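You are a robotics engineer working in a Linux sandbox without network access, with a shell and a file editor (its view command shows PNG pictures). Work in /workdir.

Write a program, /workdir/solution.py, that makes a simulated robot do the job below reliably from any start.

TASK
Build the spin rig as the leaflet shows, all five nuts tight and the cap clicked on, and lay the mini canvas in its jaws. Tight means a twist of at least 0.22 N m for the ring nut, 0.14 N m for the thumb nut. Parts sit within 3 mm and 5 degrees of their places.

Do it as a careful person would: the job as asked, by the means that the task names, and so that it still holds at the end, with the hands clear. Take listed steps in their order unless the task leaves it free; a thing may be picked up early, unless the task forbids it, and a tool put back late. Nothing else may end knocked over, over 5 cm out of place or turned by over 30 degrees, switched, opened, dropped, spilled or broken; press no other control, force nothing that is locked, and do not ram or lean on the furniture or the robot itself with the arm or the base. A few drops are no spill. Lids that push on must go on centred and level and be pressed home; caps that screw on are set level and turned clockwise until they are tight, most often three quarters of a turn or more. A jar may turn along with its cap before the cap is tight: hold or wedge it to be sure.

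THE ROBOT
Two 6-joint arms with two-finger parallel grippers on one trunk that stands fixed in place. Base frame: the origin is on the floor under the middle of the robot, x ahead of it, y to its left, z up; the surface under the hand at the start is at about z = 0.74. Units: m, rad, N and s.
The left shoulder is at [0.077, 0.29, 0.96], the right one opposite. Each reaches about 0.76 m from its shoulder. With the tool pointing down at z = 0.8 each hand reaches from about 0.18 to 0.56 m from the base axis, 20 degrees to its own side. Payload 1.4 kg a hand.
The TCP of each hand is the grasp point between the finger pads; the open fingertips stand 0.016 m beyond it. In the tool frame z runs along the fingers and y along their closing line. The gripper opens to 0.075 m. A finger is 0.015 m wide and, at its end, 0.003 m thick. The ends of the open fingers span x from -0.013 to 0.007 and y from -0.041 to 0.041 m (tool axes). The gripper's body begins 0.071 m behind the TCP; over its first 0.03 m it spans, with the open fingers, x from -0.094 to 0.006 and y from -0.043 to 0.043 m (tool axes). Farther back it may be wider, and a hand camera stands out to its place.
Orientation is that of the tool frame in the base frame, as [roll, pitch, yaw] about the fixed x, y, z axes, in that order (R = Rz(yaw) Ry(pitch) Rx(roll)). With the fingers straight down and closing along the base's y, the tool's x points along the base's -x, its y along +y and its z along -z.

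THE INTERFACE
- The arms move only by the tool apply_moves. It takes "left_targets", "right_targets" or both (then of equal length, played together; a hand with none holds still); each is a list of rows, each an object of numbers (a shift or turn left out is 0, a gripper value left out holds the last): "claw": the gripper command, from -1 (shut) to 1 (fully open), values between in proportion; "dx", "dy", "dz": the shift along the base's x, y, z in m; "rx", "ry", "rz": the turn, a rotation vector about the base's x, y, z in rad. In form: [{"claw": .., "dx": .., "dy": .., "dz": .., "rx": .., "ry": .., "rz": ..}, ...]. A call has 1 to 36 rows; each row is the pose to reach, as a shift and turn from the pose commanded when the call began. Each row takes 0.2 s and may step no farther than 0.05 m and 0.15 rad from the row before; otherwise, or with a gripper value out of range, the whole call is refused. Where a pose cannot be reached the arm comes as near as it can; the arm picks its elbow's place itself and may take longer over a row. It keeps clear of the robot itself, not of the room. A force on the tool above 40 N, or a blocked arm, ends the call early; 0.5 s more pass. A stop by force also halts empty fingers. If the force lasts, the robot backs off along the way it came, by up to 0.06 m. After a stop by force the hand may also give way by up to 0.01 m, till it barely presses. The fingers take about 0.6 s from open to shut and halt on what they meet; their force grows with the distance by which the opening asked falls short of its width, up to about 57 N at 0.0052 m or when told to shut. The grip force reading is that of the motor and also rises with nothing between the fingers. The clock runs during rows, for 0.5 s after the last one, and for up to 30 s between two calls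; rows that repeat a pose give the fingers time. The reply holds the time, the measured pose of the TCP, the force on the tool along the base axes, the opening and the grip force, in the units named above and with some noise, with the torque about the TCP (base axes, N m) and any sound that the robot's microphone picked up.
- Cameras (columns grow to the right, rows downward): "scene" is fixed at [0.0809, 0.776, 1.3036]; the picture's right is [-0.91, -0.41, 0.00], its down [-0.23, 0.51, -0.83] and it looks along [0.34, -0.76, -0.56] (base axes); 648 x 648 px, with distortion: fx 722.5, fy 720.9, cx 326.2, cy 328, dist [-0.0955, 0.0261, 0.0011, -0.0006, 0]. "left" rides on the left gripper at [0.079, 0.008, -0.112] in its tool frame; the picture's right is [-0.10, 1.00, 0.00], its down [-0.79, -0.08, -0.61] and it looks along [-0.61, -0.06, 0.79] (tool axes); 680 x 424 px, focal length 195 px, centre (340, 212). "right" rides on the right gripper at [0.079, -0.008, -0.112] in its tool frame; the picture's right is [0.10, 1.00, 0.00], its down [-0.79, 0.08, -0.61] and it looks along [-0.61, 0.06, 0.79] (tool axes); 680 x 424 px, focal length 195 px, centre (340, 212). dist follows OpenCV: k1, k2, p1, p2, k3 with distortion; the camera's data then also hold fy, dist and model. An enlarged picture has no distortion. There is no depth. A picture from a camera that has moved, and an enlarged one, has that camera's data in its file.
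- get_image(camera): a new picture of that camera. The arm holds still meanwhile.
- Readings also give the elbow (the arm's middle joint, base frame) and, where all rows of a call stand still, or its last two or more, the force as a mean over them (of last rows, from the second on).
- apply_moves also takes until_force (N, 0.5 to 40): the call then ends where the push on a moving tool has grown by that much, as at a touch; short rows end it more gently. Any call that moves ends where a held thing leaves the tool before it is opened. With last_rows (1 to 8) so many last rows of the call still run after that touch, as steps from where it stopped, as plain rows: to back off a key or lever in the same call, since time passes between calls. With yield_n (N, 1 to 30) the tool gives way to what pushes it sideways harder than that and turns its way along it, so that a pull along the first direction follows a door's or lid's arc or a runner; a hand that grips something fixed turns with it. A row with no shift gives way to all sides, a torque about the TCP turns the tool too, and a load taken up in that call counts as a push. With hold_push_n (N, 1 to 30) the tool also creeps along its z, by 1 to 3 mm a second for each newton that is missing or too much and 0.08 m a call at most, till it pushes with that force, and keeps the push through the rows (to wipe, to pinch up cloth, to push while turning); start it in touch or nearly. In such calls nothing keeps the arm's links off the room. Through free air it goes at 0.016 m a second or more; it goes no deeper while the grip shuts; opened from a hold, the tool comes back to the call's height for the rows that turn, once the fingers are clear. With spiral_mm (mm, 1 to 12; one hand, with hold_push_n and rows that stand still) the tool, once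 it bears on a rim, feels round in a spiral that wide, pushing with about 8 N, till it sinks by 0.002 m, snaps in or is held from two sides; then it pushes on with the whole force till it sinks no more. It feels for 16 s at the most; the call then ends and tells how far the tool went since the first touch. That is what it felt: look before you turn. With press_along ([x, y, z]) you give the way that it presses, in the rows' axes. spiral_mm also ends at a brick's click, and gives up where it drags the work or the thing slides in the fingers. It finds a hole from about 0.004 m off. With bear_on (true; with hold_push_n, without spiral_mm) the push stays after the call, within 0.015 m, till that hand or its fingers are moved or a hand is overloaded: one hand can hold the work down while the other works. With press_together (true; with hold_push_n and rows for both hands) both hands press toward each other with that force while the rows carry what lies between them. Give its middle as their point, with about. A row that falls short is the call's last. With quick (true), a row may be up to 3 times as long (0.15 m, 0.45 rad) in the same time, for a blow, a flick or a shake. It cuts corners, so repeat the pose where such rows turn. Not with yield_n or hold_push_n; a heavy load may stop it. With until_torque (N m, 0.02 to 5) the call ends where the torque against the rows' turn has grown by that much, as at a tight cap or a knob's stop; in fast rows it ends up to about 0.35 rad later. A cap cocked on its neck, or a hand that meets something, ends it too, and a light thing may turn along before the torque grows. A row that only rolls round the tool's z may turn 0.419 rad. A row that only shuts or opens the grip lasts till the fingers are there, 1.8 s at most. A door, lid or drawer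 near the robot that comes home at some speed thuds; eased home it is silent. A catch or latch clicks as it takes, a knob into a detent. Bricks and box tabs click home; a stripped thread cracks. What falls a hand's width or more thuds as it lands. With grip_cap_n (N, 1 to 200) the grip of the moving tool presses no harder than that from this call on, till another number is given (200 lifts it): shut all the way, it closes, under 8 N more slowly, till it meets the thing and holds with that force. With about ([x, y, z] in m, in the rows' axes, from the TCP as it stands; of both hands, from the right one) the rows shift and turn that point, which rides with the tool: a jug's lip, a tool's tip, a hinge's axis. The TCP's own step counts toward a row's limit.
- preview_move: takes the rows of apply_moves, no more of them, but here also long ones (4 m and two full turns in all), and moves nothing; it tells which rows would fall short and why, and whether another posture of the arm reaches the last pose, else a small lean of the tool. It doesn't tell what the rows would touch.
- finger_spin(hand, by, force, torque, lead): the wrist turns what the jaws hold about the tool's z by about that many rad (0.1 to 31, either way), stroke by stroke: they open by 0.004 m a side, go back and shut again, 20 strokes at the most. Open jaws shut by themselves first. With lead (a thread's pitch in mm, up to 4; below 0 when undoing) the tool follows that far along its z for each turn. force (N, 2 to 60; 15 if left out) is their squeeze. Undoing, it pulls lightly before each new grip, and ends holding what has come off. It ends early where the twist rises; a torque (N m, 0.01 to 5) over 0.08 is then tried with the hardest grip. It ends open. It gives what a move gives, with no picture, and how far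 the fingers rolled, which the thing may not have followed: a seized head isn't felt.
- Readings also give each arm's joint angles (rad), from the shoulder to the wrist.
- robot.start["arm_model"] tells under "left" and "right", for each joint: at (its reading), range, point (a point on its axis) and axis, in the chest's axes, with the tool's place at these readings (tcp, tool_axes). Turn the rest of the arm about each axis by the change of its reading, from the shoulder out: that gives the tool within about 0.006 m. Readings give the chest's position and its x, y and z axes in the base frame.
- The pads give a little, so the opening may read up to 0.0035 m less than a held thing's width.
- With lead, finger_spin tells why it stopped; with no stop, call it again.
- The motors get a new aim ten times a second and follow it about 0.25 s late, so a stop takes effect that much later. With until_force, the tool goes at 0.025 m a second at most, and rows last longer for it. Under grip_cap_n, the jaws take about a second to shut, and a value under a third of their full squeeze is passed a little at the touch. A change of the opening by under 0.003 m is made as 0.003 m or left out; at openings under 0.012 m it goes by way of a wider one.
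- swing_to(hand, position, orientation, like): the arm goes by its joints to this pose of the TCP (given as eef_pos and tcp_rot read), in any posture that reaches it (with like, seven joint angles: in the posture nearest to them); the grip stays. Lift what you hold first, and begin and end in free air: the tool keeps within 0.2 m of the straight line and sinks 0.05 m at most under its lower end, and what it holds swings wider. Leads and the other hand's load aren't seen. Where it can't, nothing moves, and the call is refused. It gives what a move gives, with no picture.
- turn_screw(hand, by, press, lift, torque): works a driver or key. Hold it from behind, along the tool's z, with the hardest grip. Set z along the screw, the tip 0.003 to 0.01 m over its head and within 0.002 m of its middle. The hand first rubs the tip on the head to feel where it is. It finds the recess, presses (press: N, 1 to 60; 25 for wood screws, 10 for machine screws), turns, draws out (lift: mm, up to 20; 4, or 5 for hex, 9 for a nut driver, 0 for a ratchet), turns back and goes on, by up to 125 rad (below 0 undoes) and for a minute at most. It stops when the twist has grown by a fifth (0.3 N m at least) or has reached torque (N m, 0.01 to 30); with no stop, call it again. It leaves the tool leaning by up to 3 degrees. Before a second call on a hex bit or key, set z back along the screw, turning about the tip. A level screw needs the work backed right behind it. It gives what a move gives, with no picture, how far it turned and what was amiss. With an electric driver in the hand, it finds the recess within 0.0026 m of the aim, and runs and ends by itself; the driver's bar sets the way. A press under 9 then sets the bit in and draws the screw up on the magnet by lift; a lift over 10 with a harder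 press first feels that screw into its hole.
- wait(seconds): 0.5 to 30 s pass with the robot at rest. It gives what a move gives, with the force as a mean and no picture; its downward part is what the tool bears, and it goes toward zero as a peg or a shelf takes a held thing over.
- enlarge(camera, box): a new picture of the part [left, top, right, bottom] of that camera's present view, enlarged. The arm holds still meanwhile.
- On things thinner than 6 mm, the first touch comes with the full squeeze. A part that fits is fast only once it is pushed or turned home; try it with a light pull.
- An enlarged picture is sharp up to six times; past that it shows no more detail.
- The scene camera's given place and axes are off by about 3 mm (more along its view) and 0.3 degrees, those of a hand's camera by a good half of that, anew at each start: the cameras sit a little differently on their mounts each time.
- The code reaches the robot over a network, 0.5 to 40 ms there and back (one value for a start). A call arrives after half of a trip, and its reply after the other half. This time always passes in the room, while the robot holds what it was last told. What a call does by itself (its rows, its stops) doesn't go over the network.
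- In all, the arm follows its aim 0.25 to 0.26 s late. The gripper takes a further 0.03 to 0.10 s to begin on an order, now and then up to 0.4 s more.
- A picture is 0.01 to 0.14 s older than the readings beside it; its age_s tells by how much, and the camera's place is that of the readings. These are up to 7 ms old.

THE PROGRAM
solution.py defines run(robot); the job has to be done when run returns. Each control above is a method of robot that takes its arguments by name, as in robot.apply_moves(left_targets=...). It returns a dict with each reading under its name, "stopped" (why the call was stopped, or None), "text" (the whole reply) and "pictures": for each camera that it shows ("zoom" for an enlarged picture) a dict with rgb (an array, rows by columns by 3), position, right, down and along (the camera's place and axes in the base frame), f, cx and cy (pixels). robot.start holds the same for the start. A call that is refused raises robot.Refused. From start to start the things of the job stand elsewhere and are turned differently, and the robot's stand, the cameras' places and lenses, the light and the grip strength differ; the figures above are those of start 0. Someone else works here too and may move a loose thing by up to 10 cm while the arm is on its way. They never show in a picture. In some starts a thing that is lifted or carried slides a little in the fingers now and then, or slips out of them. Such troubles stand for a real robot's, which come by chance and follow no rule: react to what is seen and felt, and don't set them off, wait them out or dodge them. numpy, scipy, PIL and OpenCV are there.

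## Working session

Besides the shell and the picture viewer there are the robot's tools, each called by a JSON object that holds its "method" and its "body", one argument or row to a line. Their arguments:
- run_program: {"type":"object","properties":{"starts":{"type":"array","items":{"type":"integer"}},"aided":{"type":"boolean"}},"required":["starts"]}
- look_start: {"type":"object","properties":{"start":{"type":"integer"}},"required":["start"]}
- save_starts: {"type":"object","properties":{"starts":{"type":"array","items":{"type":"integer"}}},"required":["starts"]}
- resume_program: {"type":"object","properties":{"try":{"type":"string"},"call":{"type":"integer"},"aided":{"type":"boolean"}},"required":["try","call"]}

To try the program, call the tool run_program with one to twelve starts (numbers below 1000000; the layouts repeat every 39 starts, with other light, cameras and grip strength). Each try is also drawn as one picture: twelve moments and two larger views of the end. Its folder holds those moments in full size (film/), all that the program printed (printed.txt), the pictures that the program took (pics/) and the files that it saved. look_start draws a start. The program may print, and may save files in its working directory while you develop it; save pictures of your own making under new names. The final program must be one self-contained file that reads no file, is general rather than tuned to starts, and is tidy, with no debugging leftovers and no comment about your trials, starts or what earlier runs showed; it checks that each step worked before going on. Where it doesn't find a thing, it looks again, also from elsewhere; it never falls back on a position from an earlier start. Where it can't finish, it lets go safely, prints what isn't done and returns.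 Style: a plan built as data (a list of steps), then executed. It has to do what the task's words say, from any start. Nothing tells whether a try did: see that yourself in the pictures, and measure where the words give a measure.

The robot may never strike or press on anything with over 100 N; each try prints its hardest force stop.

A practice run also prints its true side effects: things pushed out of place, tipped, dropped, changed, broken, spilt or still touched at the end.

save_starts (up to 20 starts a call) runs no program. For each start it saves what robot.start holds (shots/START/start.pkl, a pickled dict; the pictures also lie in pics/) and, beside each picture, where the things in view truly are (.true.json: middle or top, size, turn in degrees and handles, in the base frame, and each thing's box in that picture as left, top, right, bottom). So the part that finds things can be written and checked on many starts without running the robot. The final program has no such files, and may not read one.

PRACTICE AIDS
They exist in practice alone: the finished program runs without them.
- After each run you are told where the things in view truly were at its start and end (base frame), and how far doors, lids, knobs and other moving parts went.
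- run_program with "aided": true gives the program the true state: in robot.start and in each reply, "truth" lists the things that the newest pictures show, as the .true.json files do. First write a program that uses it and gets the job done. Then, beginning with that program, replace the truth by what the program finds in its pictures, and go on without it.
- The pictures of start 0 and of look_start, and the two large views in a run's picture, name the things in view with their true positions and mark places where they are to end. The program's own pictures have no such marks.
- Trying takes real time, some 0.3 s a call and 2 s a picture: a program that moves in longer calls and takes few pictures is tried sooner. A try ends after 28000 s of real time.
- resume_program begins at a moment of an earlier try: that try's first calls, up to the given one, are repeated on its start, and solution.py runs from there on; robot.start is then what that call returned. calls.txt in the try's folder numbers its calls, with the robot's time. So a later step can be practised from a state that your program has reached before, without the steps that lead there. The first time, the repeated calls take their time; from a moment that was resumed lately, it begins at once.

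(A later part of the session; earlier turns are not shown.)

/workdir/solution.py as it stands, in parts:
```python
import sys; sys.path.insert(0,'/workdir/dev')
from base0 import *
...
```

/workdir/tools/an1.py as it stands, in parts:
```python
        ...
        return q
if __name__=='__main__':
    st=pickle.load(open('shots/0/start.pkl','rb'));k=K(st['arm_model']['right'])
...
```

{"method": "run_program", "body": {
  "starts": [0],
  "aided": true
}}

```text
start 0: the program ran to its end; ended at 37 s after 46 calls; force stops 0; side effects: none; picture: runs/005_start0/film.png
truly, at the start (base frame, m): round rig base middle [0.348, 0.043, 0.786], turned -86.0 degrees; bearing washer middle [0.2, -0.21, 0.754], turned 88.0 degrees; bearing washer middle [0.182, -0.314, 0.754], turned 91.0 degrees; ball cage middle [0.198, -0.262, 0.755], turned 88.0 degrees; splash sleeve middle [0.475, -0.167, 0.757], turned -113.0 degrees; bronze bush middle [0.322, -0.219, 0.759], turned -28.0 degrees; rig hub middle [0.364, -0.298, 0.76], turned -64.0 degrees; lower cross bar middle [0.298, 0.187, 0.753], turned -5.0 degrees; upper cross bar middle [0.357, 0.268, 0.753], turned 5.0 degrees; wide clamp washer middle [0.194, -0.368, 0.754], turned 88.0 degrees; canvas jaw middle [0.354, -0.099, 0.76], turned -158.0 degrees; canvas jaw middle [0.198, -0.091, 0.76], turned -177.0 degrees; canvas jaw middle [0.498, -0.043, 0.76], turned -104.0 degrees; canvas jaw middle [0.327, -0.42, 0.76], turned 8.0 degrees; mini canvas middle [0.57, 0.267, 0.795], turned -110.0 degrees; ring nut middle [0.478, -0.4, 0.746], turned 48.0 degrees
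truly, at the end (base frame, m): round rig base middle [0.348, 0.043, 0.786], turned -86.0 degrees; bearing washer middle [0.2, -0.21, 0.754], turned 88.0 degrees; bearing washer middle [0.182, -0.314, 0.754], turned 91.0 degrees; ball cage middle [0.198, -0.262, 0.755], turned 88.0 degrees; splash sleeve middle [0.475, -0.167, 0.757], turned -113.0 degrees; bronze bush middle [0.322, -0.219, 0.759], turned -28.0 degrees; rig hub middle [0.364, -0.298, 0.76], turned -64.0 degrees; lower cross bar middle [0.298, 0.187, 0.753], turned -5.0 degrees; upper cross bar middle [0.357, 0.268, 0.753], turned 5.0 degrees; wide clamp washer middle [0.194, -0.368, 0.754], turned 88.0 degrees; canvas jaw middle [0.354, -0.099, 0.76], turned -158.0 degrees; canvas jaw middle [0.198, -0.091, 0.76], turned -177.0 degrees; canvas jaw middle [0.498, -0.043, 0.76], turned -104.0 degrees; canvas jaw middle [0.327, -0.42, 0.76], turned 8.0 degrees; mini canvas middle [0.57, 0.267, 0.795], turned -110.0 degrees; ring nut middle [0.478, -0.4, 0.746], turned 48.0 degrees
aches the last pose from here; it does with the tool turned by [-0.192, 0.192, 0.0] rad about the base axes)
{'stopped': None, 'text': 'every row is in reach', 'every row is in reach': '', 'truth': [{'name': 'round rig base', 'centre': [0.348, 0.043, 0.786], 'size': [0.16, 0.16, 0.092], 'yaw': -86.0, 'tilt': 0, 'foot_top_z': [0.74, 0.832]}, {'name': 'bearing washer', 'centre': [0.2, -0.21, 0.754], 'size': [0.032, 0.032, 0.005], 'yaw': 88.0, 'tilt': 0, 'foot_top_z': [0.752, 0.757]}, {'name': 'bearing washer', 'centre': [0.182, -0.314, 0.754], 'size': [0.032, 0.032, 0.005], 'yaw': 91.0, 'tilt': 0, 'foot_top_z': [0.752, 0.757]}, {'name': 'ball cage', 'centre': [0.198, -0.262, 0.755], 'size': [0.032, 0.032, 0.006], 'yaw': 88.0, 'tilt':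 0, 'foot_top_z': [0.752, 0.758]}, {'name': 'splash sleeve', 'centre': [0.475, -0.167, 0.757], 'size': [0.046, 0.046, 0.034], 'yaw': -113.0, 'tilt': 0, 'foot_top_z': [0.74, 0.774]}, {'name': 'bronze bush', 'centre': [0.322, -0.219, 0.759], 'size': [0.014, 0.014, 0.038], 'yaw': -28.0, 'tilt': 0, 'foot_top_z': [0.74, 0.778]}, {'name': 'rig hub', 'centre': [0.364, -0.298, 0.76], 'size': [0.058, 0.058, 0.039], 'yaw': -64.0, 'tilt': 0, 'foot_top_z': [0.74, 0.779]}, {'name': 'lower cross bar', 'centre': [0.298, 0.187, 0.753], 'size': [0.256, 0.03, 0.027], 'yaw': -5.0, 'tilt': 0, 'foot_top_z': [0.74, 0.767]}, {'name': 'upper cross bar', 'centre': [0.357, 0.268, 0.753], 'size': [0.256, 0.03, 0.027], 'yaw': 5.0, 'tilt': 0, 'foot_top_z': [0.74, 0.767]}, {'name': 'wide clamp washer', 'centre': [0.194, -0.368, 0.754], 'size': [0.04, 0.04, 0.004], 'yaw': 88.0, 'tilt': 0, 'foot_top_z': [0.752, 0.756]}, {'name': 'canvas jaw', 'centre': [0.354, -0.099, 0.76], 'size': [0.063, 0.022, 0.04], 'yaw': -158.0, 'tilt': 0, 'foot_top_z': [0.74, 0.78]}, {'name': 'canvas jaw', 'centre': [0.198, -0.091, 0.76], 'size': [0.063, 0.022, 0.04], 'yaw': -177.0, 'tilt': 0, 'foot_top_z': [0.74, 0.78]}, {'name': 'canvas jaw', 'centre': [0.498, -0.043, 0.76], 'size': [0.063, 0.022, 0.04], 'yaw': -104.0, 'tilt': 0, 'foot_top_z': [0.74, 0.78]}, {'name': 'canvas jaw', 'centre': [0.327, -0.42, 0.76], 'size': [0.063, 0.022, 0.04], 'yaw': 8.0, 'tilt': 0, 'foot_top_z': [0.74, 0.78]}, {'name': 'mini canvas', 'centre': [0.57, 0.267, 0.795], 'size': [0.15, 0.15, 0.016], 'yaw': -110.0, 'tilt': 0, 'foot_top_z': [0.787, 0.803]}, {'name': 'ring nut', 'centre': [0.478, -0.4, 0.746], 'size': [0.036, 0.036, 0.012], 'yaw': 48.0, 'tilt': 0, 'foot_top_z': [0.74, 0.752]}], 'pictures': {}}
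```

```bash
cd /workdir; d=runs/005_start0; cut -c1-420 $d/printed.txt | head; python3 - <<'EOF'
import pickle,numpy as np,cv2
log=pickle.load(open('runs/005_start0/log.pkl','rb'))
for i in (1,2,4,28): print({k:(v if k!='rgb' else v.shape) for k,v in log[i]['pic'].items()})
ims=[log[i]['pic']['rgb'][:,:,::-1] for i in (1,5,6,13,14,28)]
cv2.imwrite('out/a.png',np.vstack([np.hstack(ims[i*2:i*2+2]) for i in range(3)]))
EOF
```

```text
0.44765758514404297 dict_keys(['stopped', 'text', 'taken', 'truth', 'pictures']) taken
[ 0.4  -0.05  0.97] None ['right hand out of reach, approached as far as the arm can: row 3 (row 3: joint 4 at its end (1 is at the shoulder); short by 0.02 m and 0.0 rad)']
right hand would fall short: row 1 (row 1: the arm would meet the robot's body; short by 0.029 m and 0.0 rad; no clear posture reaches the last pose from here; it does with the tool turned by [-0.192, 0.192, 0.0] rad about the base axes)
{'stopped': None, 'text': 'every row is in reach', 'every row is in reach': '', 'truth': [{'name': 'round rig base', 'centre': [0.348, 0.043, 0.786], 'size': [0.16, 0.16, 0.092], 'yaw': -86.0, 'tilt': 0, 'foot_top_z': [0.74, 0.832]}, {'name': 'bearing washer', 'centre': [0.2, -0.21, 0.754], 'size': [0.032, 0.032, 0.005], 'yaw': 88.0, 'tilt': 0, 'foot_top_z': [0.752, 0.757]}, {'name': 'bearing washer', 'centre': [0.18
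{'position': array([ 0.3067, -0.0737,  1.086 ]), 'right': array([-0.1019,  0.9946,  0.0192]), 'down': array([0.7767, 0.0674, 0.6262]), 'along': array([ 0.6216,  0.0787, -0.7795]), 'f': 195.1, 'cx': 340.0, 'cy': 212.0, 'age_s': 0.018, 'rgb': (424, 680, 3)}
{'position': array([ 0.3065, -0.0739,  1.0864]), 'right': array([-0.1017,  0.9946,  0.0184]), 'down': array([0.7777, 0.0679, 0.6249]), 'along': array([ 0.6204,  0.0778, -0.7805]), 'f': 586.7, 'cx': 340.0, 'cy': 336.8, 'age_s': 0.048, 'rgb': (424, 680, 3)}
{'position': array([ 0.2767, -0.0568,  1.0227]), 'right': array([-0.553 ,  0.833 ,  0.0132]), 'down': array([0.6519, 0.4228, 0.6295]), 'along': array([ 0.5189,  0.3567, -0.7769]), 'f': 586.7, 'cx': 340.0, 'cy': 336.8, 'age_s': 0.036, 'rgb': (424, 680, 3)}
{'position': array([ 0.2676, -0.3213,  1.0577]), 'right': array([-0.0915,  0.9958, -0.0071]), 'down': array([0.7831, 0.0763, 0.6171]), 'along': array([ 0.615 ,  0.051 , -0.7868]), 'f': 586.7, 'cx': 340.0, 'cy': 246.6, 'age_s': 0.041, 'rgb': (424, 680, 3)}
```

View /workdir/out/a.png

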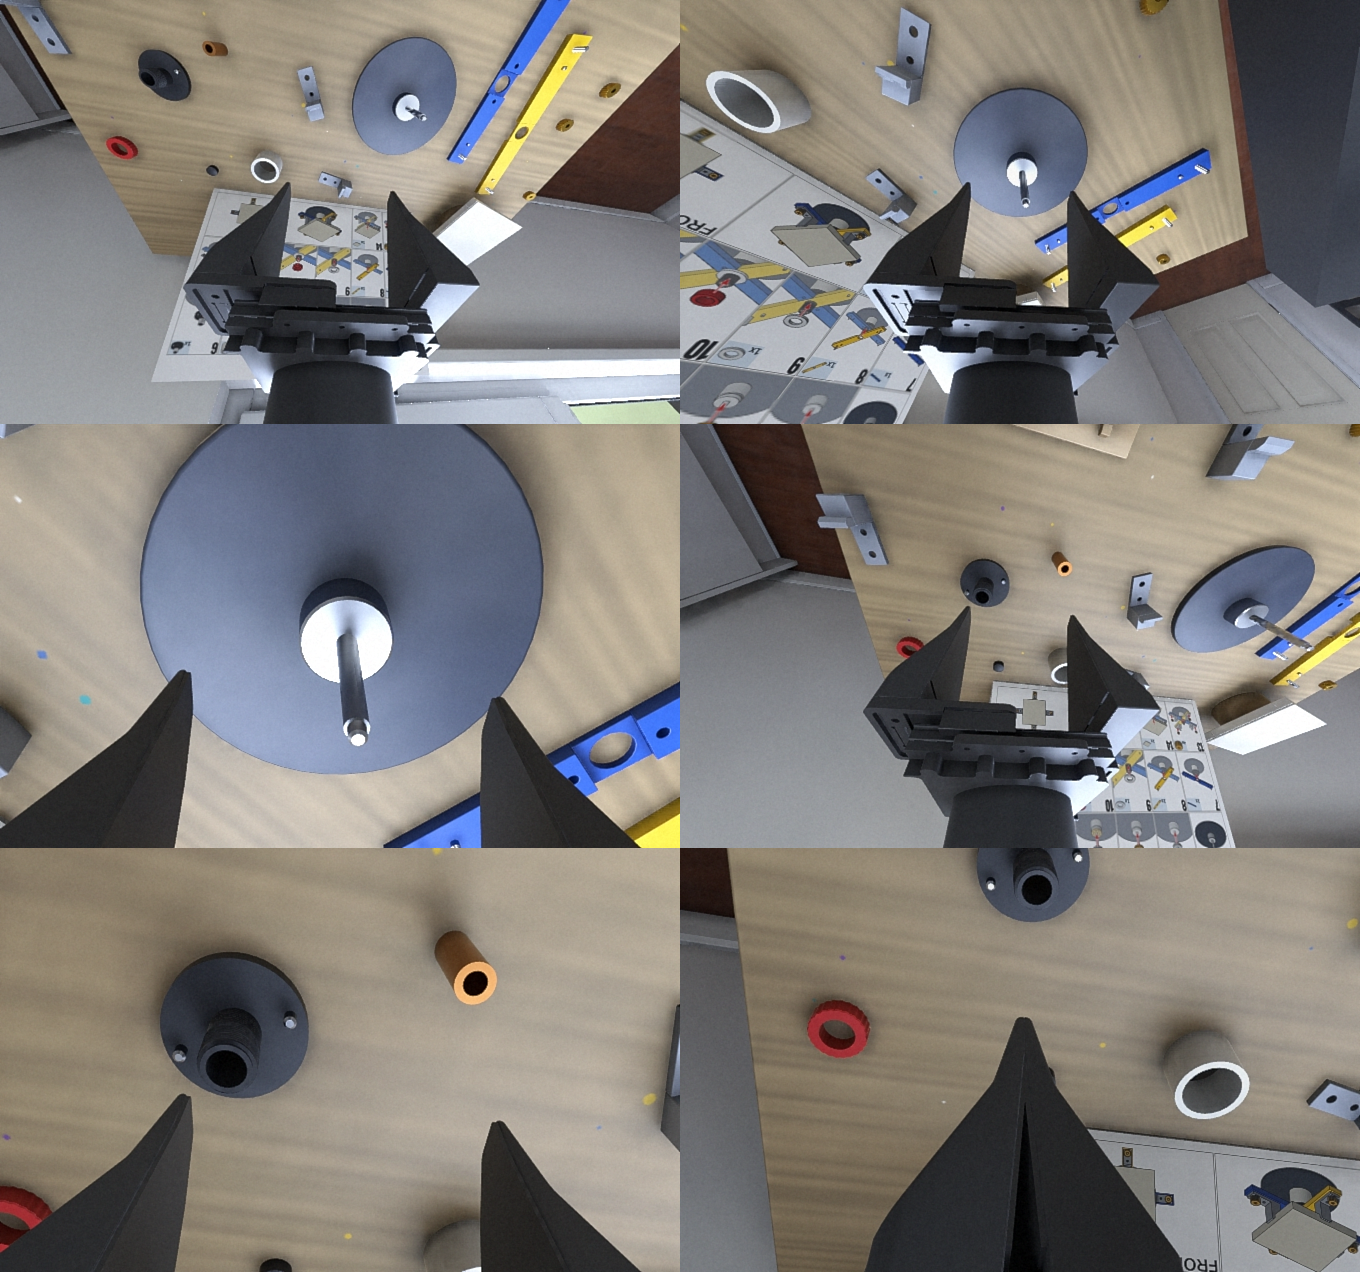

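```bash
cd /workdir; mkdir -p src; cat > src/a_head.py <<'EOF'
"""Builds the spin rig of the leaflet with two arms and lays the mini canvas in its jaws."""
import itertools
from collections import namedtuple

import cv2
import numpy as np
from scipy.spatial import ConvexHull
from scipy.spatial.transform import Rotation

MM = 1e-3
DEG = np.pi / 180
TABLE_Z = 0.74
UP = np.array([0.0, 0.0, 1.0])


# ---------------------------------------------------------------- rigid motions

def turn(vector):
    return cv2.Rodrigues(np.asarray(vector, float))[0]


def turn_vector(matrix):
    return Rotation.from_matrix(matrix).as_rotvec()


def pose(position=(0, 0, 0), rotation=None):
    out = np.eye(4)
    out[:3, 3] = position
    if rotation is not None:
        out[:3, :3] = rotation
    return out


def upright(x, y, z=TABLE_Z, yaw=0.0):
    return pose((x, y, z), turn((0, 0, yaw)))


def inverse(frame):
    return pose(-frame[:3, :3].T @ frame[:3, 3], frame[:3, :3].T)


def carry(frame, points):
    return np.asarray(points, float) @ frame[:3, :3].T + frame[:3, 3]


def nudged(frame, step):
    """The frame shifted by step[:3] and turned about its own origin by step[3:], in its parent's axes."""
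    return pose(frame[:3, 3] + step[:3], turn(step[3:6]) @ frame[:3, :3])


def shifted(frame, shift):
    return pose(frame[:3, 3] + shift, frame[:3, :3])


def gap(goal, frame):
    """The step that nudges frame onto goal."""
    return np.r_[goal[:3, 3] - frame[:3, 3], turn_vector(goal[:3, :3] @ frame[:3, :3].T)]


def length(vector):
    return float(np.linalg.norm(vector))


def unit(vector):
    return np.asarray(vector, float) / max(length(vector), 1e-12)


def wrap(angle, period=2 * np.pi):
    return (angle + period / 2) % period - period / 2


def yaw_of(frame):
    return float(np.arctan2(frame[1, 0] - frame[0, 1], frame[0, 0] + frame[1, 1]))


def angle_between(a, b):
    return float(np.arctan2(length(np.cross(a, b)), np.dot(a, b)))


def aligning(a, b):
    """The smallest rotation that takes direction a to direction b."""
    return turn(unit(np.cross(a, b)) * angle_between(a, b))
EOF
cat > src/b_shape.py <<'EOF'
# ---------------------------------------------------------------- shapes

class Shape:
    """A rigid thing as convex solids, which hide and collide, and the edges it shows. Sizes are given in mm."""

    def __init__(self):
        self.drums, self.hulls, self.corners = [], [], []
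        self.circles, self.lines, self.sides = [], [], []

    def circle(self, radius, z, x=0.0, y=0.0):
        self.circles.append(np.array([x, y, z, radius]) * MM)
        return self

    def drum(self, radius, z0, z1, x=0.0, y=0.0, rims='both', sides=True):
        drum = np.array([x, y, radius, z0, z1]) * MM
        self.drums.append(drum)
        if sides:
            self.sides.append(drum)
        for z in {'both': (z0, z1), 'top': (z1,), 'foot': (z0,), 'none': ()}[rims]:
            self.circle(radius, z, x, y)
        return self

    def line(self, a, b):
        self.lines.append(np.array([a, b], float) * MM)
        return self

    def hull(self, corners):
        corners = np.array(corners, float) * MM
        self.hulls.append(np.unique(np.round(ConvexHull(corners).equations, 7), axis=0))
        self.corners.append(corners)
        return self

    def prism(self, outline, y0, y1):
        """A convex outline of (x, z) corners drawn out along y."""
        for (xa, za), (xb, zb) in zip(outline, outline[1:] + outline[:1]):
            self.line((xa, y0, za), (xa, y1, za))
            for y in (y0, y1):
                self.line((xa, y, za), (xb, y, zb))
        return self.hull([(x, y, z) for x, z in outline for y in (y0, y1)])

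    def box(self, x0, x1, y0, y1, z0, z1):
        return self.prism([(x0, z0), (x1, z0), (x1, z1), (x0, z1)], y0, y1)

    def edges(self, eye, spacing):
        """Points on all edges that an eye at this place may see, with their directions."""
        points, ways = [], []
        for x, y, z, radius in self.circles:
            count = int(np.clip(2 * np.pi * radius / spacing, 10, 120))
            a = (np.arange(count) + 0.5) * 2 * np.pi / count
            points.append(np.c_[x + radius * np.cos(a), y + radius * np.sin(a), np.full(count, z)])
            ways.append(np.c_[-np.sin(a), np.cos(a), np.zeros(count)])
        lines = list(self.lines)
        for x, y, radius, z0, z1 in self.sides:
            away = np.hypot(eye[0] - x, eye[1] - y)
            if away > radius * 1.05:
                for side in (-1, 1):
                    a = np.arctan2(eye[1] - y, eye[0] - x) + side * np.arccos(radius / away)
                    lines.append(np.array([[x + radius * np.cos(a), y + radius * np.sin(a), z] for z in (z0, z1)]))
        for a, b in lines:
            count = int(np.clip(length(b - a) / spacing, 1, 50))
            points.append(a + np.outer((np.arange(count) + 0.5) / count, b - a))
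            ways.append(np.tile(unit(b - a), (count, 1)))
        return np.vstack(points), np.vstack(ways)

    def hides(self, eye, points, margin):
        """Which points lie behind the solids, grown by margin, as seen from eye."""
        rays = points - eye
        rays[np.abs(rays) < 1e-9] = 1e-9
        hidden = np.zeros(len(points), bool)
        for x, y, radius, z0, z1 in self.drums:
            ex, ey = eye[0] - x, eye[1] - y
            a = rays[:, 0] ** 2 + rays[:, 1] ** 2
            b = ex * rays[:, 0] + ey * rays[:, 1]
            root = b * b - a * (ex * ex + ey * ey - (radius + margin) ** 2)
            half = np.sqrt(np.maximum(root, 0))
            ta, tb = (z0 - margin - eye[2]) / rays[:, 2], (z1 + margin - eye[2]) / rays[:, 2]
            enter = np.maximum(np.maximum((-b - half) / a, np.minimum(ta, tb)), 0)
            leave = np.minimum(np.minimum((-b + half) / a, np.maximum(ta, tb)), 1)
            hidden |= (root > 0) & (enter < leave)
        for planes in self.hulls:
            speed = rays @ planes[:, :3].T
            speed[np.abs(speed) < 1e-12] = 1e-12
            t = (margin - planes[:, 3] - planes[:, :3] @ eye) / speed
            enter = np.maximum(np.where(speed < 0, t, 0).max(axis=1), 0)
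            leave = np.minimum(np.where(speed > 0, t, 1).min(axis=1), 1)
            hidden |= enter < leave
        return hidden

    def distance(self, points):
        """How far points lie outside the solids, at the least."""
        out = np.full(len(points), np.inf)
        for x, y, radius, z0, z1 in self.drums:
            across = np.hypot(points[:, 0] - x, points[:, 1] - y) - radius
            along = np.maximum(z0 - points[:, 2], points[:, 2] - z1)
            outside = np.hypot(np.maximum(across, 0), np.maximum(along, 0))
            out = np.minimum(out, outside + np.minimum(np.maximum(across, along), 0))
        for planes in self.hulls:
            out = np.minimum(out, (points @ planes[:, :3].T + planes[:, 3]).max(axis=1))
        return out
EOF
cat > src/c_view.py <<'EOF'
# ---------------------------------------------------------------- pictures and edge fitting

class View:
    """One picture with its pinhole camera, whose pose is the one that the robot told."""

    def __init__(self, picture):
        self.rgb = np.ascontiguousarray(picture['rgb'][:, :, :3])
        self.height, self.width = self.rgb.shape[:2]
        self.focal = np.array([picture['f'], picture.get('fy', picture['f'])], float)
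        self.centre = np.array([picture['cx'], picture['cy']], float) - 0.5
        if picture.get('dist') is not None:
            lens = np.array([[self.focal[0], 0, self.centre[0]], [0, self.focal[1], self.centre[1]], [0, 0, 1]])
            self.rgb = cv2.undistort(self.rgb, lens, np.array(picture['dist'], float))
        axes = Rotation.from_matrix(np.column_stack([picture['right'], picture['down'], picture['along']]))
        self.told = pose(picture['position'], axes.as_matrix())
        self.tone = cv2.GaussianBlur(np.sqrt(self.rgb.astype(np.float32) + 12) * 16, (0, 0), 0.7)

    def project(self, points):
        return points[..., :2] / np.maximum(points[..., 2:], 1e-3) * self.focal + self.centre

    def rays(self, pixels):
        flat = (np.asarray(pixels, float) - self.centre) / self.focal
        return np.concatenate([flat, np.ones(flat.shape[:-1] + (1,))], axis=-1)

    def holds(self, pixels, border=2):
        return ((pixels[..., 0] > border) & (pixels[..., 0] < self.width - 1 - border)
                & (pixels[..., 1] > border) & (pixels[..., 1] < self.height - 1 - border))

    def sample(self, image, pixels):
        pixels = pixels.astype(np.float32)
        return cv2.remap(image, pixels[..., 0], pixels[..., 1], cv2.INTER_LINEAR, borderMode=cv2.BORDER_REPLICATE)

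    def steps_across(self, pixels, normals, reach):
        """How sharply the colour changes along each normal, at whole pixels from -reach to reach."""
        offsets = np.arange(-reach - 1, reach + 2)
        tangents = normals[:, ::-1] * (1, -1)
        line = pixels[:, None] + offsets[None, :, None] * normals[:, None]
        profile = sum(self.sample(self.tone, line + k * tangents[:, None]) for k in (-1.5, 0, 1.5)) / 3
        return np.linalg.norm(profile[:, 2:] - profile[:, :-2], axis=2) / 2


def visible_edges(view, shape, frame, others=(), spacing=5.0):
    """Edge points of a shape at this pose before the camera that are in sight: points, pixels, normals."""
    eye = inverse(frame)[:3, 3]
    points, ways = shape.edges(eye, spacing * max(frame[2, 3], 0.05) / view.focal[0])
    seen = carry(frame, points)
    keep = (seen[:, 2] > 0.03) & view.holds(view.project(seen), 3)
    points, ways = points[keep], ways[keep]
    keep = ~shape.hides(eye, points, -0.15 * MM)
    for other, other_frame, margin in others:
        back = inverse(other_frame)
        keep &= ~other.hides(back[:3, 3], carry(back @ frame, points), margin)
    points, ways = points[keep], ways[keep]
    pixels = view.project(carry(frame, points))
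    along = view.project(carry(frame, points + ways * 0.1 * MM)) - pixels
    size = np.linalg.norm(along, axis=1)
    keep = size > 0.25 * 0.1 * MM * view.focal[0] / np.maximum(carry(frame, points)[:, 2], 0.03)
    return points[keep], pixels[keep], (along[keep] / size[keep, None])[:, ::-1] * (1, -1)


EDGE_FLOOR = 2.0


def nearest_edges(view, pixels, normals, reach):
    """For each point the offset of the likeliest edge along its normal, and a weight for it."""
    steps = view.steps_across(pixels, normals, reach + 1)
    middle = steps[:, 1:-1]
    peak = (middle >= steps[:, :-2]) & (middle > steps[:, 2:]) & (middle > EDGE_FLOOR)
    offsets = np.arange(-reach, reach + 1)
    merit = peak * middle / (middle + 12) * np.exp(-0.5 * (offsets / (0.7 * reach)) ** 2)
    best = merit.argmax(axis=1)
    rows = np.arange(len(best))
    before, at, after = steps[rows, best], steps[rows, best + 1], steps[rows, best + 2]
    fine = 0.5 * (before - after) / np.minimum(before - 2 * at + after, -1e-6)
    return offsets[best] + np.clip(fine, -0.5, 0.5), (merit[rows, best] > 0) * at / (at + 6)


Fit = namedtuple('Fit', 'x spread support counts')


def fit_edges(terms, place, sigma, reaches=(8, 5, 3, 2, 2), start=None, blockers=None, spacing=5.0):
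    """Finds the numbers x for which shapes lie on the edges in pictures.

    terms are (view, shape) pairs, place(x) gives the pose of each shape before its camera, and sigma tells
    how far each number is expected from zero. blockers lists for a view what else stands in the way.
    """
    sigma = np.asarray(sigma, float)
    x = np.zeros(len(sigma)) if start is None else np.array(start, float)
    normal = np.diag(sigma ** -2.0)
    support, counts = np.zeros(len(terms)), np.zeros(len(terms), int)
    for reach in reaches:
        frames, found = place(x), []
        for i, (view, shape) in enumerate(terms):
            others = [(s, frames[j], -0.15 * MM) for j, (v, s) in enumerate(terms)
                      if v is view and j != i and overlap(shape, frames[i], s, frames[j])]
            points, pixels, normals = visible_edges(view, shape, frames[i], others + (blockers or {}).get(view, []), spacing)
            counts[i], support[i] = len(points), 0
            if len(points):
                offsets, weights = nearest_edges(view, pixels, normals, reach)
                support[i] = np.mean((weights > 0.3) * (np.abs(offsets) < 1.2))
                found.append((i, view, points, normals, (pixels * normals).sum(axis=1) + offsets, weights))
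        if not found:
            break

        def misses(numbers):
            poses = place(numbers)
            return np.concatenate([(view.project(carry(poses[i], points)) * normals).sum(axis=1) - goal
                                   for i, view, points, normals, goal, _ in found])

        weights = np.concatenate([item[-1] * min(1.0, np.sqrt(40 / len(item[-1]))) for item in found])
        miss = misses(x)
        slopes = np.column_stack([(misses(x + 1e-5 * e) - miss) / 1e-5 for e in np.eye(len(x))])
        move = np.zeros(len(x))
        for scale in np.array([1.0, 0.6, 0.4, 0.3, 0.3]) * max(reach, 2):
            left = miss + slopes @ move
            trust = weights / (1 + (left / scale) ** 2) ** 2
            normal = slopes.T @ (slopes * trust[:, None]) + np.diag(sigma ** -2.0)
            move -= np.linalg.solve(normal, slopes.T @ (trust * left) + (x + move) / sigma ** 2)
        x = x + move
    return Fit(x, np.sqrt(np.diag(np.linalg.inv(normal))), support, counts)


def overlap(a, frame_a, b, frame_b):
    """Whether two shapes before a camera may cover one another."""
    def cone(shape, frame):
        middle, radius = shape.ball()
        middle = carry(frame, middle)
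        return middle, np.arcsin(min(radius / length(middle), 1.0))
    (way_a, half_a), (way_b, half_b) = cone(a, frame_a), cone(b, frame_b)
    return way_a @ way_b > length(way_a) * length(way_b) * np.cos(half_a + half_b)
EOF
cat >> src/b_shape.py <<'EOF'

    def ball(self):
        """Middle and radius of a ball round the shape."""
        if self.bound is None:
            points = np.vstack(self.corners + [np.array([[x + sx * r, y + sy * r, z] for sx, sy in
                                                         ((1, 0), (-1, 0), (0, 1), (0, -1)) for z in (z0, z1)])
                                               for x, y, r, z0, z1 in self.drums])
            middle = (points.min(axis=0) + points.max(axis=0)) / 2
            self.bound = middle, np.linalg.norm(points - middle, axis=1).max()
        return self.bound
EOF
sed -i 's/        self.circles, self.lines, self.sides = \[\], \[\], \[\]/&\n        self.bound = None/' src/b_shape.py
cat > dev/lib.py <<'EOF'
import glob,os,pickle,json,sys,time
def load(upto='z'):
    g={}
    for f in sorted(glob.glob('/workdir/src/*.py')):
        if os.path.basename(f)[0]<=upto: exec(compile(open(f).read(),f,'exec'),g)
    return g
def loadpic(path):
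    import cv2
    c=json.load(open(path[:-4]+'.json'));c['rgb']=cv2.imread(path)[:,:,::-1].copy();return c
EOF
cat > dev/measure.py <<'EOF'
import sys; sys.path.insert(0,'/workdir/dev')
from lib import *
globals().update(load('c'))
np.set_printoptions(suppress=True,linewidth=200,precision=2)
fs=sorted(glob.glob('runs/003_start0/pics/*_zoom.png'))[12:]
V=[View(loadpic(f)) for f in fs]
def onplane(v,px,z):
    r=v.told[:3,:3]@v.rays(px);return v.told[:3,3]+r*(z-v.told[2,3])/r[2]
def height(v,foot,px):
    r=v.told[:3,:3]@v.rays(px);o=v.told[:3,3];t=(foot[:2]-o[:2])@r[:2]/(r[:2]@r[:2]);return o[2]+t*r[2]
def draw(v,items,name=None,sc=1):
    im=cv2.resize(v.rgb[:,:,::-1],None,fx=sc,fy=sc,interpolation=cv2.INTER_CUBIC)
    for sh,fr in items:
        _,px,_=visible_edges(v,sh,fr,[(s,f,-.15*MM) for s,f in items if s is not sh],4)
        for p in px: cv2.circle(im,tuple(np.round(((p+.5)*sc-.5)*16).astype(int)),14,(0,0,255),-1,cv2.LINE_AA,4)
    if name: cv2.imwrite(name,im)
    return im
def dimfit(views,make,dims,xyyaw,free,reaches=(12,8,5,3,2,2,2),fixed_scale=None):
    """fit dims + x,y,yaw by numeric derivative of shape"""
    dims=dict(dims);p=np.array(xyyaw,float)
    def fr(p): return upright(p[0],p[1],TABLE_Z+DZ,p[2])
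    for it,reach in enumerate(reaches):
        A=[];b=[];w=[]
        for v in views:
            sh=make(**dims);F=inverse(v.told)@fr(p);eye=inverse(F)[:3,3];sp=3*F[2,3]/v.focal[0]
            allp,_=sh.edges(eye,sp)
            pts,px,n=visible_edges(v,sh,F,(),3)
            idx=np.array([np.argmin(np.abs(allp-q).sum(1)) for q in pts])
            off,wt=nearest_edges(v,px,n,reach)
            cols=[]
            for k in range(3):
                q=p.copy();q[k]+=1e-5;cols.append(((v.project(carry(inverse(v.told)@fr(q),pts))-px)*n).sum(1)/1e-5*(1e-3 if k<2 else .01))
            for k in free:
                d=dict(dims);d[k]+=1e-4;pp,_=make(**d).edges(eye,sp)
                if len(pp)!=len(allp): d[k]-=2e-4;pp,_=make(**d).edges(eye,sp);s=-1
                else: s=1
                cols.append(s*((v.project(carry(F,pp[idx]))-px)*n).sum(1)/1e-4)
            A.append(np.array(cols).T);b.append(off);w.append(wt)
        A=np.vstack(A);b=np.concatenate(b);w=np.concatenate(w);m=np.zeros(A.shape[1])
        reg=np.r_[.01,.01,.01,np.full(len(free),1. if it>1 else 30)]
        for sc in (1,.6,.4,.3):
            t=w/(1+((b-A@m)/(sc*reach))**2)**2;m=np.linalg.solve(A.T@(A*t[:,None])+np.diag(reg),A.T@(t*b))
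        p+=m[:3]*[1e-3,1e-3,.01]
        for k,d in zip(free,m[3:]): dims[k]+=d
    print(make.__name__,np.round(p*[1000,1000,57.3],1),{k:round(float(x),2) for k,x in dims.items()})
    return make(**dims),fr(p)
DZ=0
def base(R=80,h=10,rc=18,hc=30,rs=4,hs=85,rt=3,ht=90.5,rf=1.7,hf=92,ch=1):
    return Shape().drum(R,0,h).drum(rc,h,hc-ch).circle(rc-ch,hc).drum(rs,hc,hs).drum(rt,hs,ht,rims='top').circle(rf,hf)
def tube(R,r,h): return Shape().drum(R,0,h).circle(r,h)
def hub(R=29,h=8,rn=10,hn=37.5,rb=7.2,rt=9,H=39,xp=21,rp=2.5,hp=14):
    s=Shape().drum(R,0,h).drum(rn,h,hn,rims='foot').circle(rb,H).circle(rt,H)
    for x in (-xp,xp): s.drum(rp,h,hp,x)
    return s
def bar(L=128,W=15,h=10,n=15.3,hn=5,r=11,xp=21,rp=3,xs=115,rs=3,hs=26,xl=95,rl=2.5,hl=13.5,rst=2,hst=27,rlt=1.4,hlt=15,low=True):
    s=Shape().box(-L,-n,-W,W,0,h).box(n,L,-W,W,0,h).box(-n,n,-W,W,*((0,hn) if low else (hn,h))).circle(r,hn if low else h)
    for k in (-1,1):
        if low: s.circle(rp,h,k*xp)
        s.drum(rs,h,hs,k*xs,rims='foot').circle(rst,hst,k*xs).drum(rl,h,hl,k*xl).circle(rlt,hlt,k*xl)
    return s
def jaw(x0=-31.5,x1=-9.5,x2=31.5,W=11,hf=6,hb=28,xl=-16,hl=36,H=40,xt=-13,xa=-1,ra=3,xb=19,rb=3.5):
    return Shape().box(x0,x1,-W,W,0,hb).box(x1,x2,-W,W,0,hf).prism([(xl,hb),(x1,hb),(x1,H),(xt,H),(xl,hl)],-W,W).circle(ra,hf,xa).circle(rb,hf,xb)
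def coarse(v,sh,x,y,yaw,z=0):
    best=[]
    F=inverse(v.told)@upright(x,y,TABLE_Z+z,yaw);_,px,n=visible_edges(v,sh,F)
    for dx in range(-40,41,2):
        for dy in range(-40,41,2):
            s=v.steps_across(px+(dx,dy),n,0)[:,0];best.append((np.mean(s/(s+8)),dx,dy))
    _,dx,dy=max(best);c=v.project(F[:3,3])+(dx,dy);q=onplane(v,c,TABLE_Z+z);return q[0],q[1],yaw
if __name__=='__main__':
    ims=[]
    def go(vs,make,dims,p,free=None):
        import inspect
        d={k:v.default for k,v in inspect.signature(make).parameters.items() if v.default is not inspect._empty};d.update(dims)
        p=coarse(vs[0],make(**d),*p)
        sh,F=dimfit(vs,make,d,p,free or [k for k in d if k!='low'])
        for v in vs[:2]: ims.append(draw(v,[(sh,inverse(v.told)@F)]))
    go([V[0]],base,{},(.348,.043,0))
    go([V[3]],tube,dict(R=23,r=19,h=34),(.475,-.167,0))
    go([V[4]],tube,dict(R=7,r=4.2,h=38),(.322,-.219,0))
    go([V[4]],hub,{},(.364,-.298,-64*DEG))
    go([V[2]],jaw,{},(.354,-.099,-158*DEG))
    go([V[8],V[7],V[9]],bar,{},(.298,.187,-5*DEG))
    go([V[11],V[10],V[12]],bar,dict(low=False),(.357,.268,5*DEG))
    go([V[16]],tube,dict(R=18,r=10.5,h=12),(.478,-.4,0))
    q=onplane(V[14],(445,407),.752);go([V[14]],tube,dict(R=10,r=3.2,h=12),(q[0],q[1],0))
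    q=onplane(V[3],(372,207),.74);go([V[3]],tube,dict(R=9,r=8.9,h=10),(q[0],q[1],0),['R','h'])
    cv2.imwrite('out/a.png',np.vstack([np.hstack([ims[0],ims[3],ims[4]]),np.hstack([ims[5],ims[6],ims[8]])]))
EOF
python3 dev/measure.py
```

```text
base [346.3  43.4   0. ] {'R': 79.6, 'h': 10.07, 'rc': 17.97, 'hc': 29.69, 'rs': 4.01, 'hs': 85.53, 'rt': 2.73, 'ht': 90.41, 'rf': 2.01, 'hf': 91.6, 'ch': 1.06}
tube [ 472.7 -165.9    0. ] {'R': 22.96, 'r': 18.4, 'h': 34.2}
tube [ 320.3 -218.5    0. ] {'R': 6.87, 'r': 4.07, 'h': 38.13}
hub [ 362.  -297.4  -62.8] {'R': 28.85, 'h': 7.99, 'rn': 10.52, 'hn': 37.5, 'rb': 8.07, 'rt': 8.07, 'H': 39.66, 'xp': 20.66, 'rp': 1.78, 'hp': 14.15}
jaw [ 351.7  -99.  -157.1] {'x0': -31.78, 'x1': -10.43, 'x2': 30.59, 'W': 11.12, 'hf': 5.51, 'hb': 28.28, 'xl': -17.08, 'hl': 36.01, 'H': 39.05, 'xt': -10.56, 'xa': -1.04, 'ra': 2.87, 'xb': 19.8, 'rb': 3.55}
bar [296.3 187.3  -4.3] {'L': 126.82, 'W': 14.96, 'h': 9.24, 'n': 15.5, 'hn': 4.21, 'r': 11.17, 'xp': 22.85, 'rp': 3.09, 'xs': 113.61, 'rs': 1.67, 'hs': 26.0, 'xl': 94.52, 'rl': 2.08, 'hl': 13.47, 'rst': 1.87, 'hst': 25.11, 'rlt': 1.38, 'hlt': 13.26, 'low': 1.0}
bar [355.7 268.    4.9] {'L': 126.98, 'W': 14.92, 'h': 9.26, 'n': 15.29, 'hn': 5.02, 'r': 11.13, 'xp': 21.0, 'rp': 3.0, 'xs': 114.6, 'rs': 2.99, 'hs': 26.0, 'xl': 94.66, 'rl': 2.29, 'hl': 13.67, 'rst': 0.38, 'hst': 26.52, 'rlt': 0.83, 'hlt': 13.46, 'low': 0.0}
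tube [ 475.2 -399.6    0. ] {'R': 17.67, 'r': 10.71, 'h': 11.43}
tube [276.1 370.3   0. ] {'R': 9.08, 'r': 3.24, 'h': 12.26}
tube [ 499.3 -267.    -0. ] {'R': 8.88, 'r': 8.9, 'h': 8.87}
```

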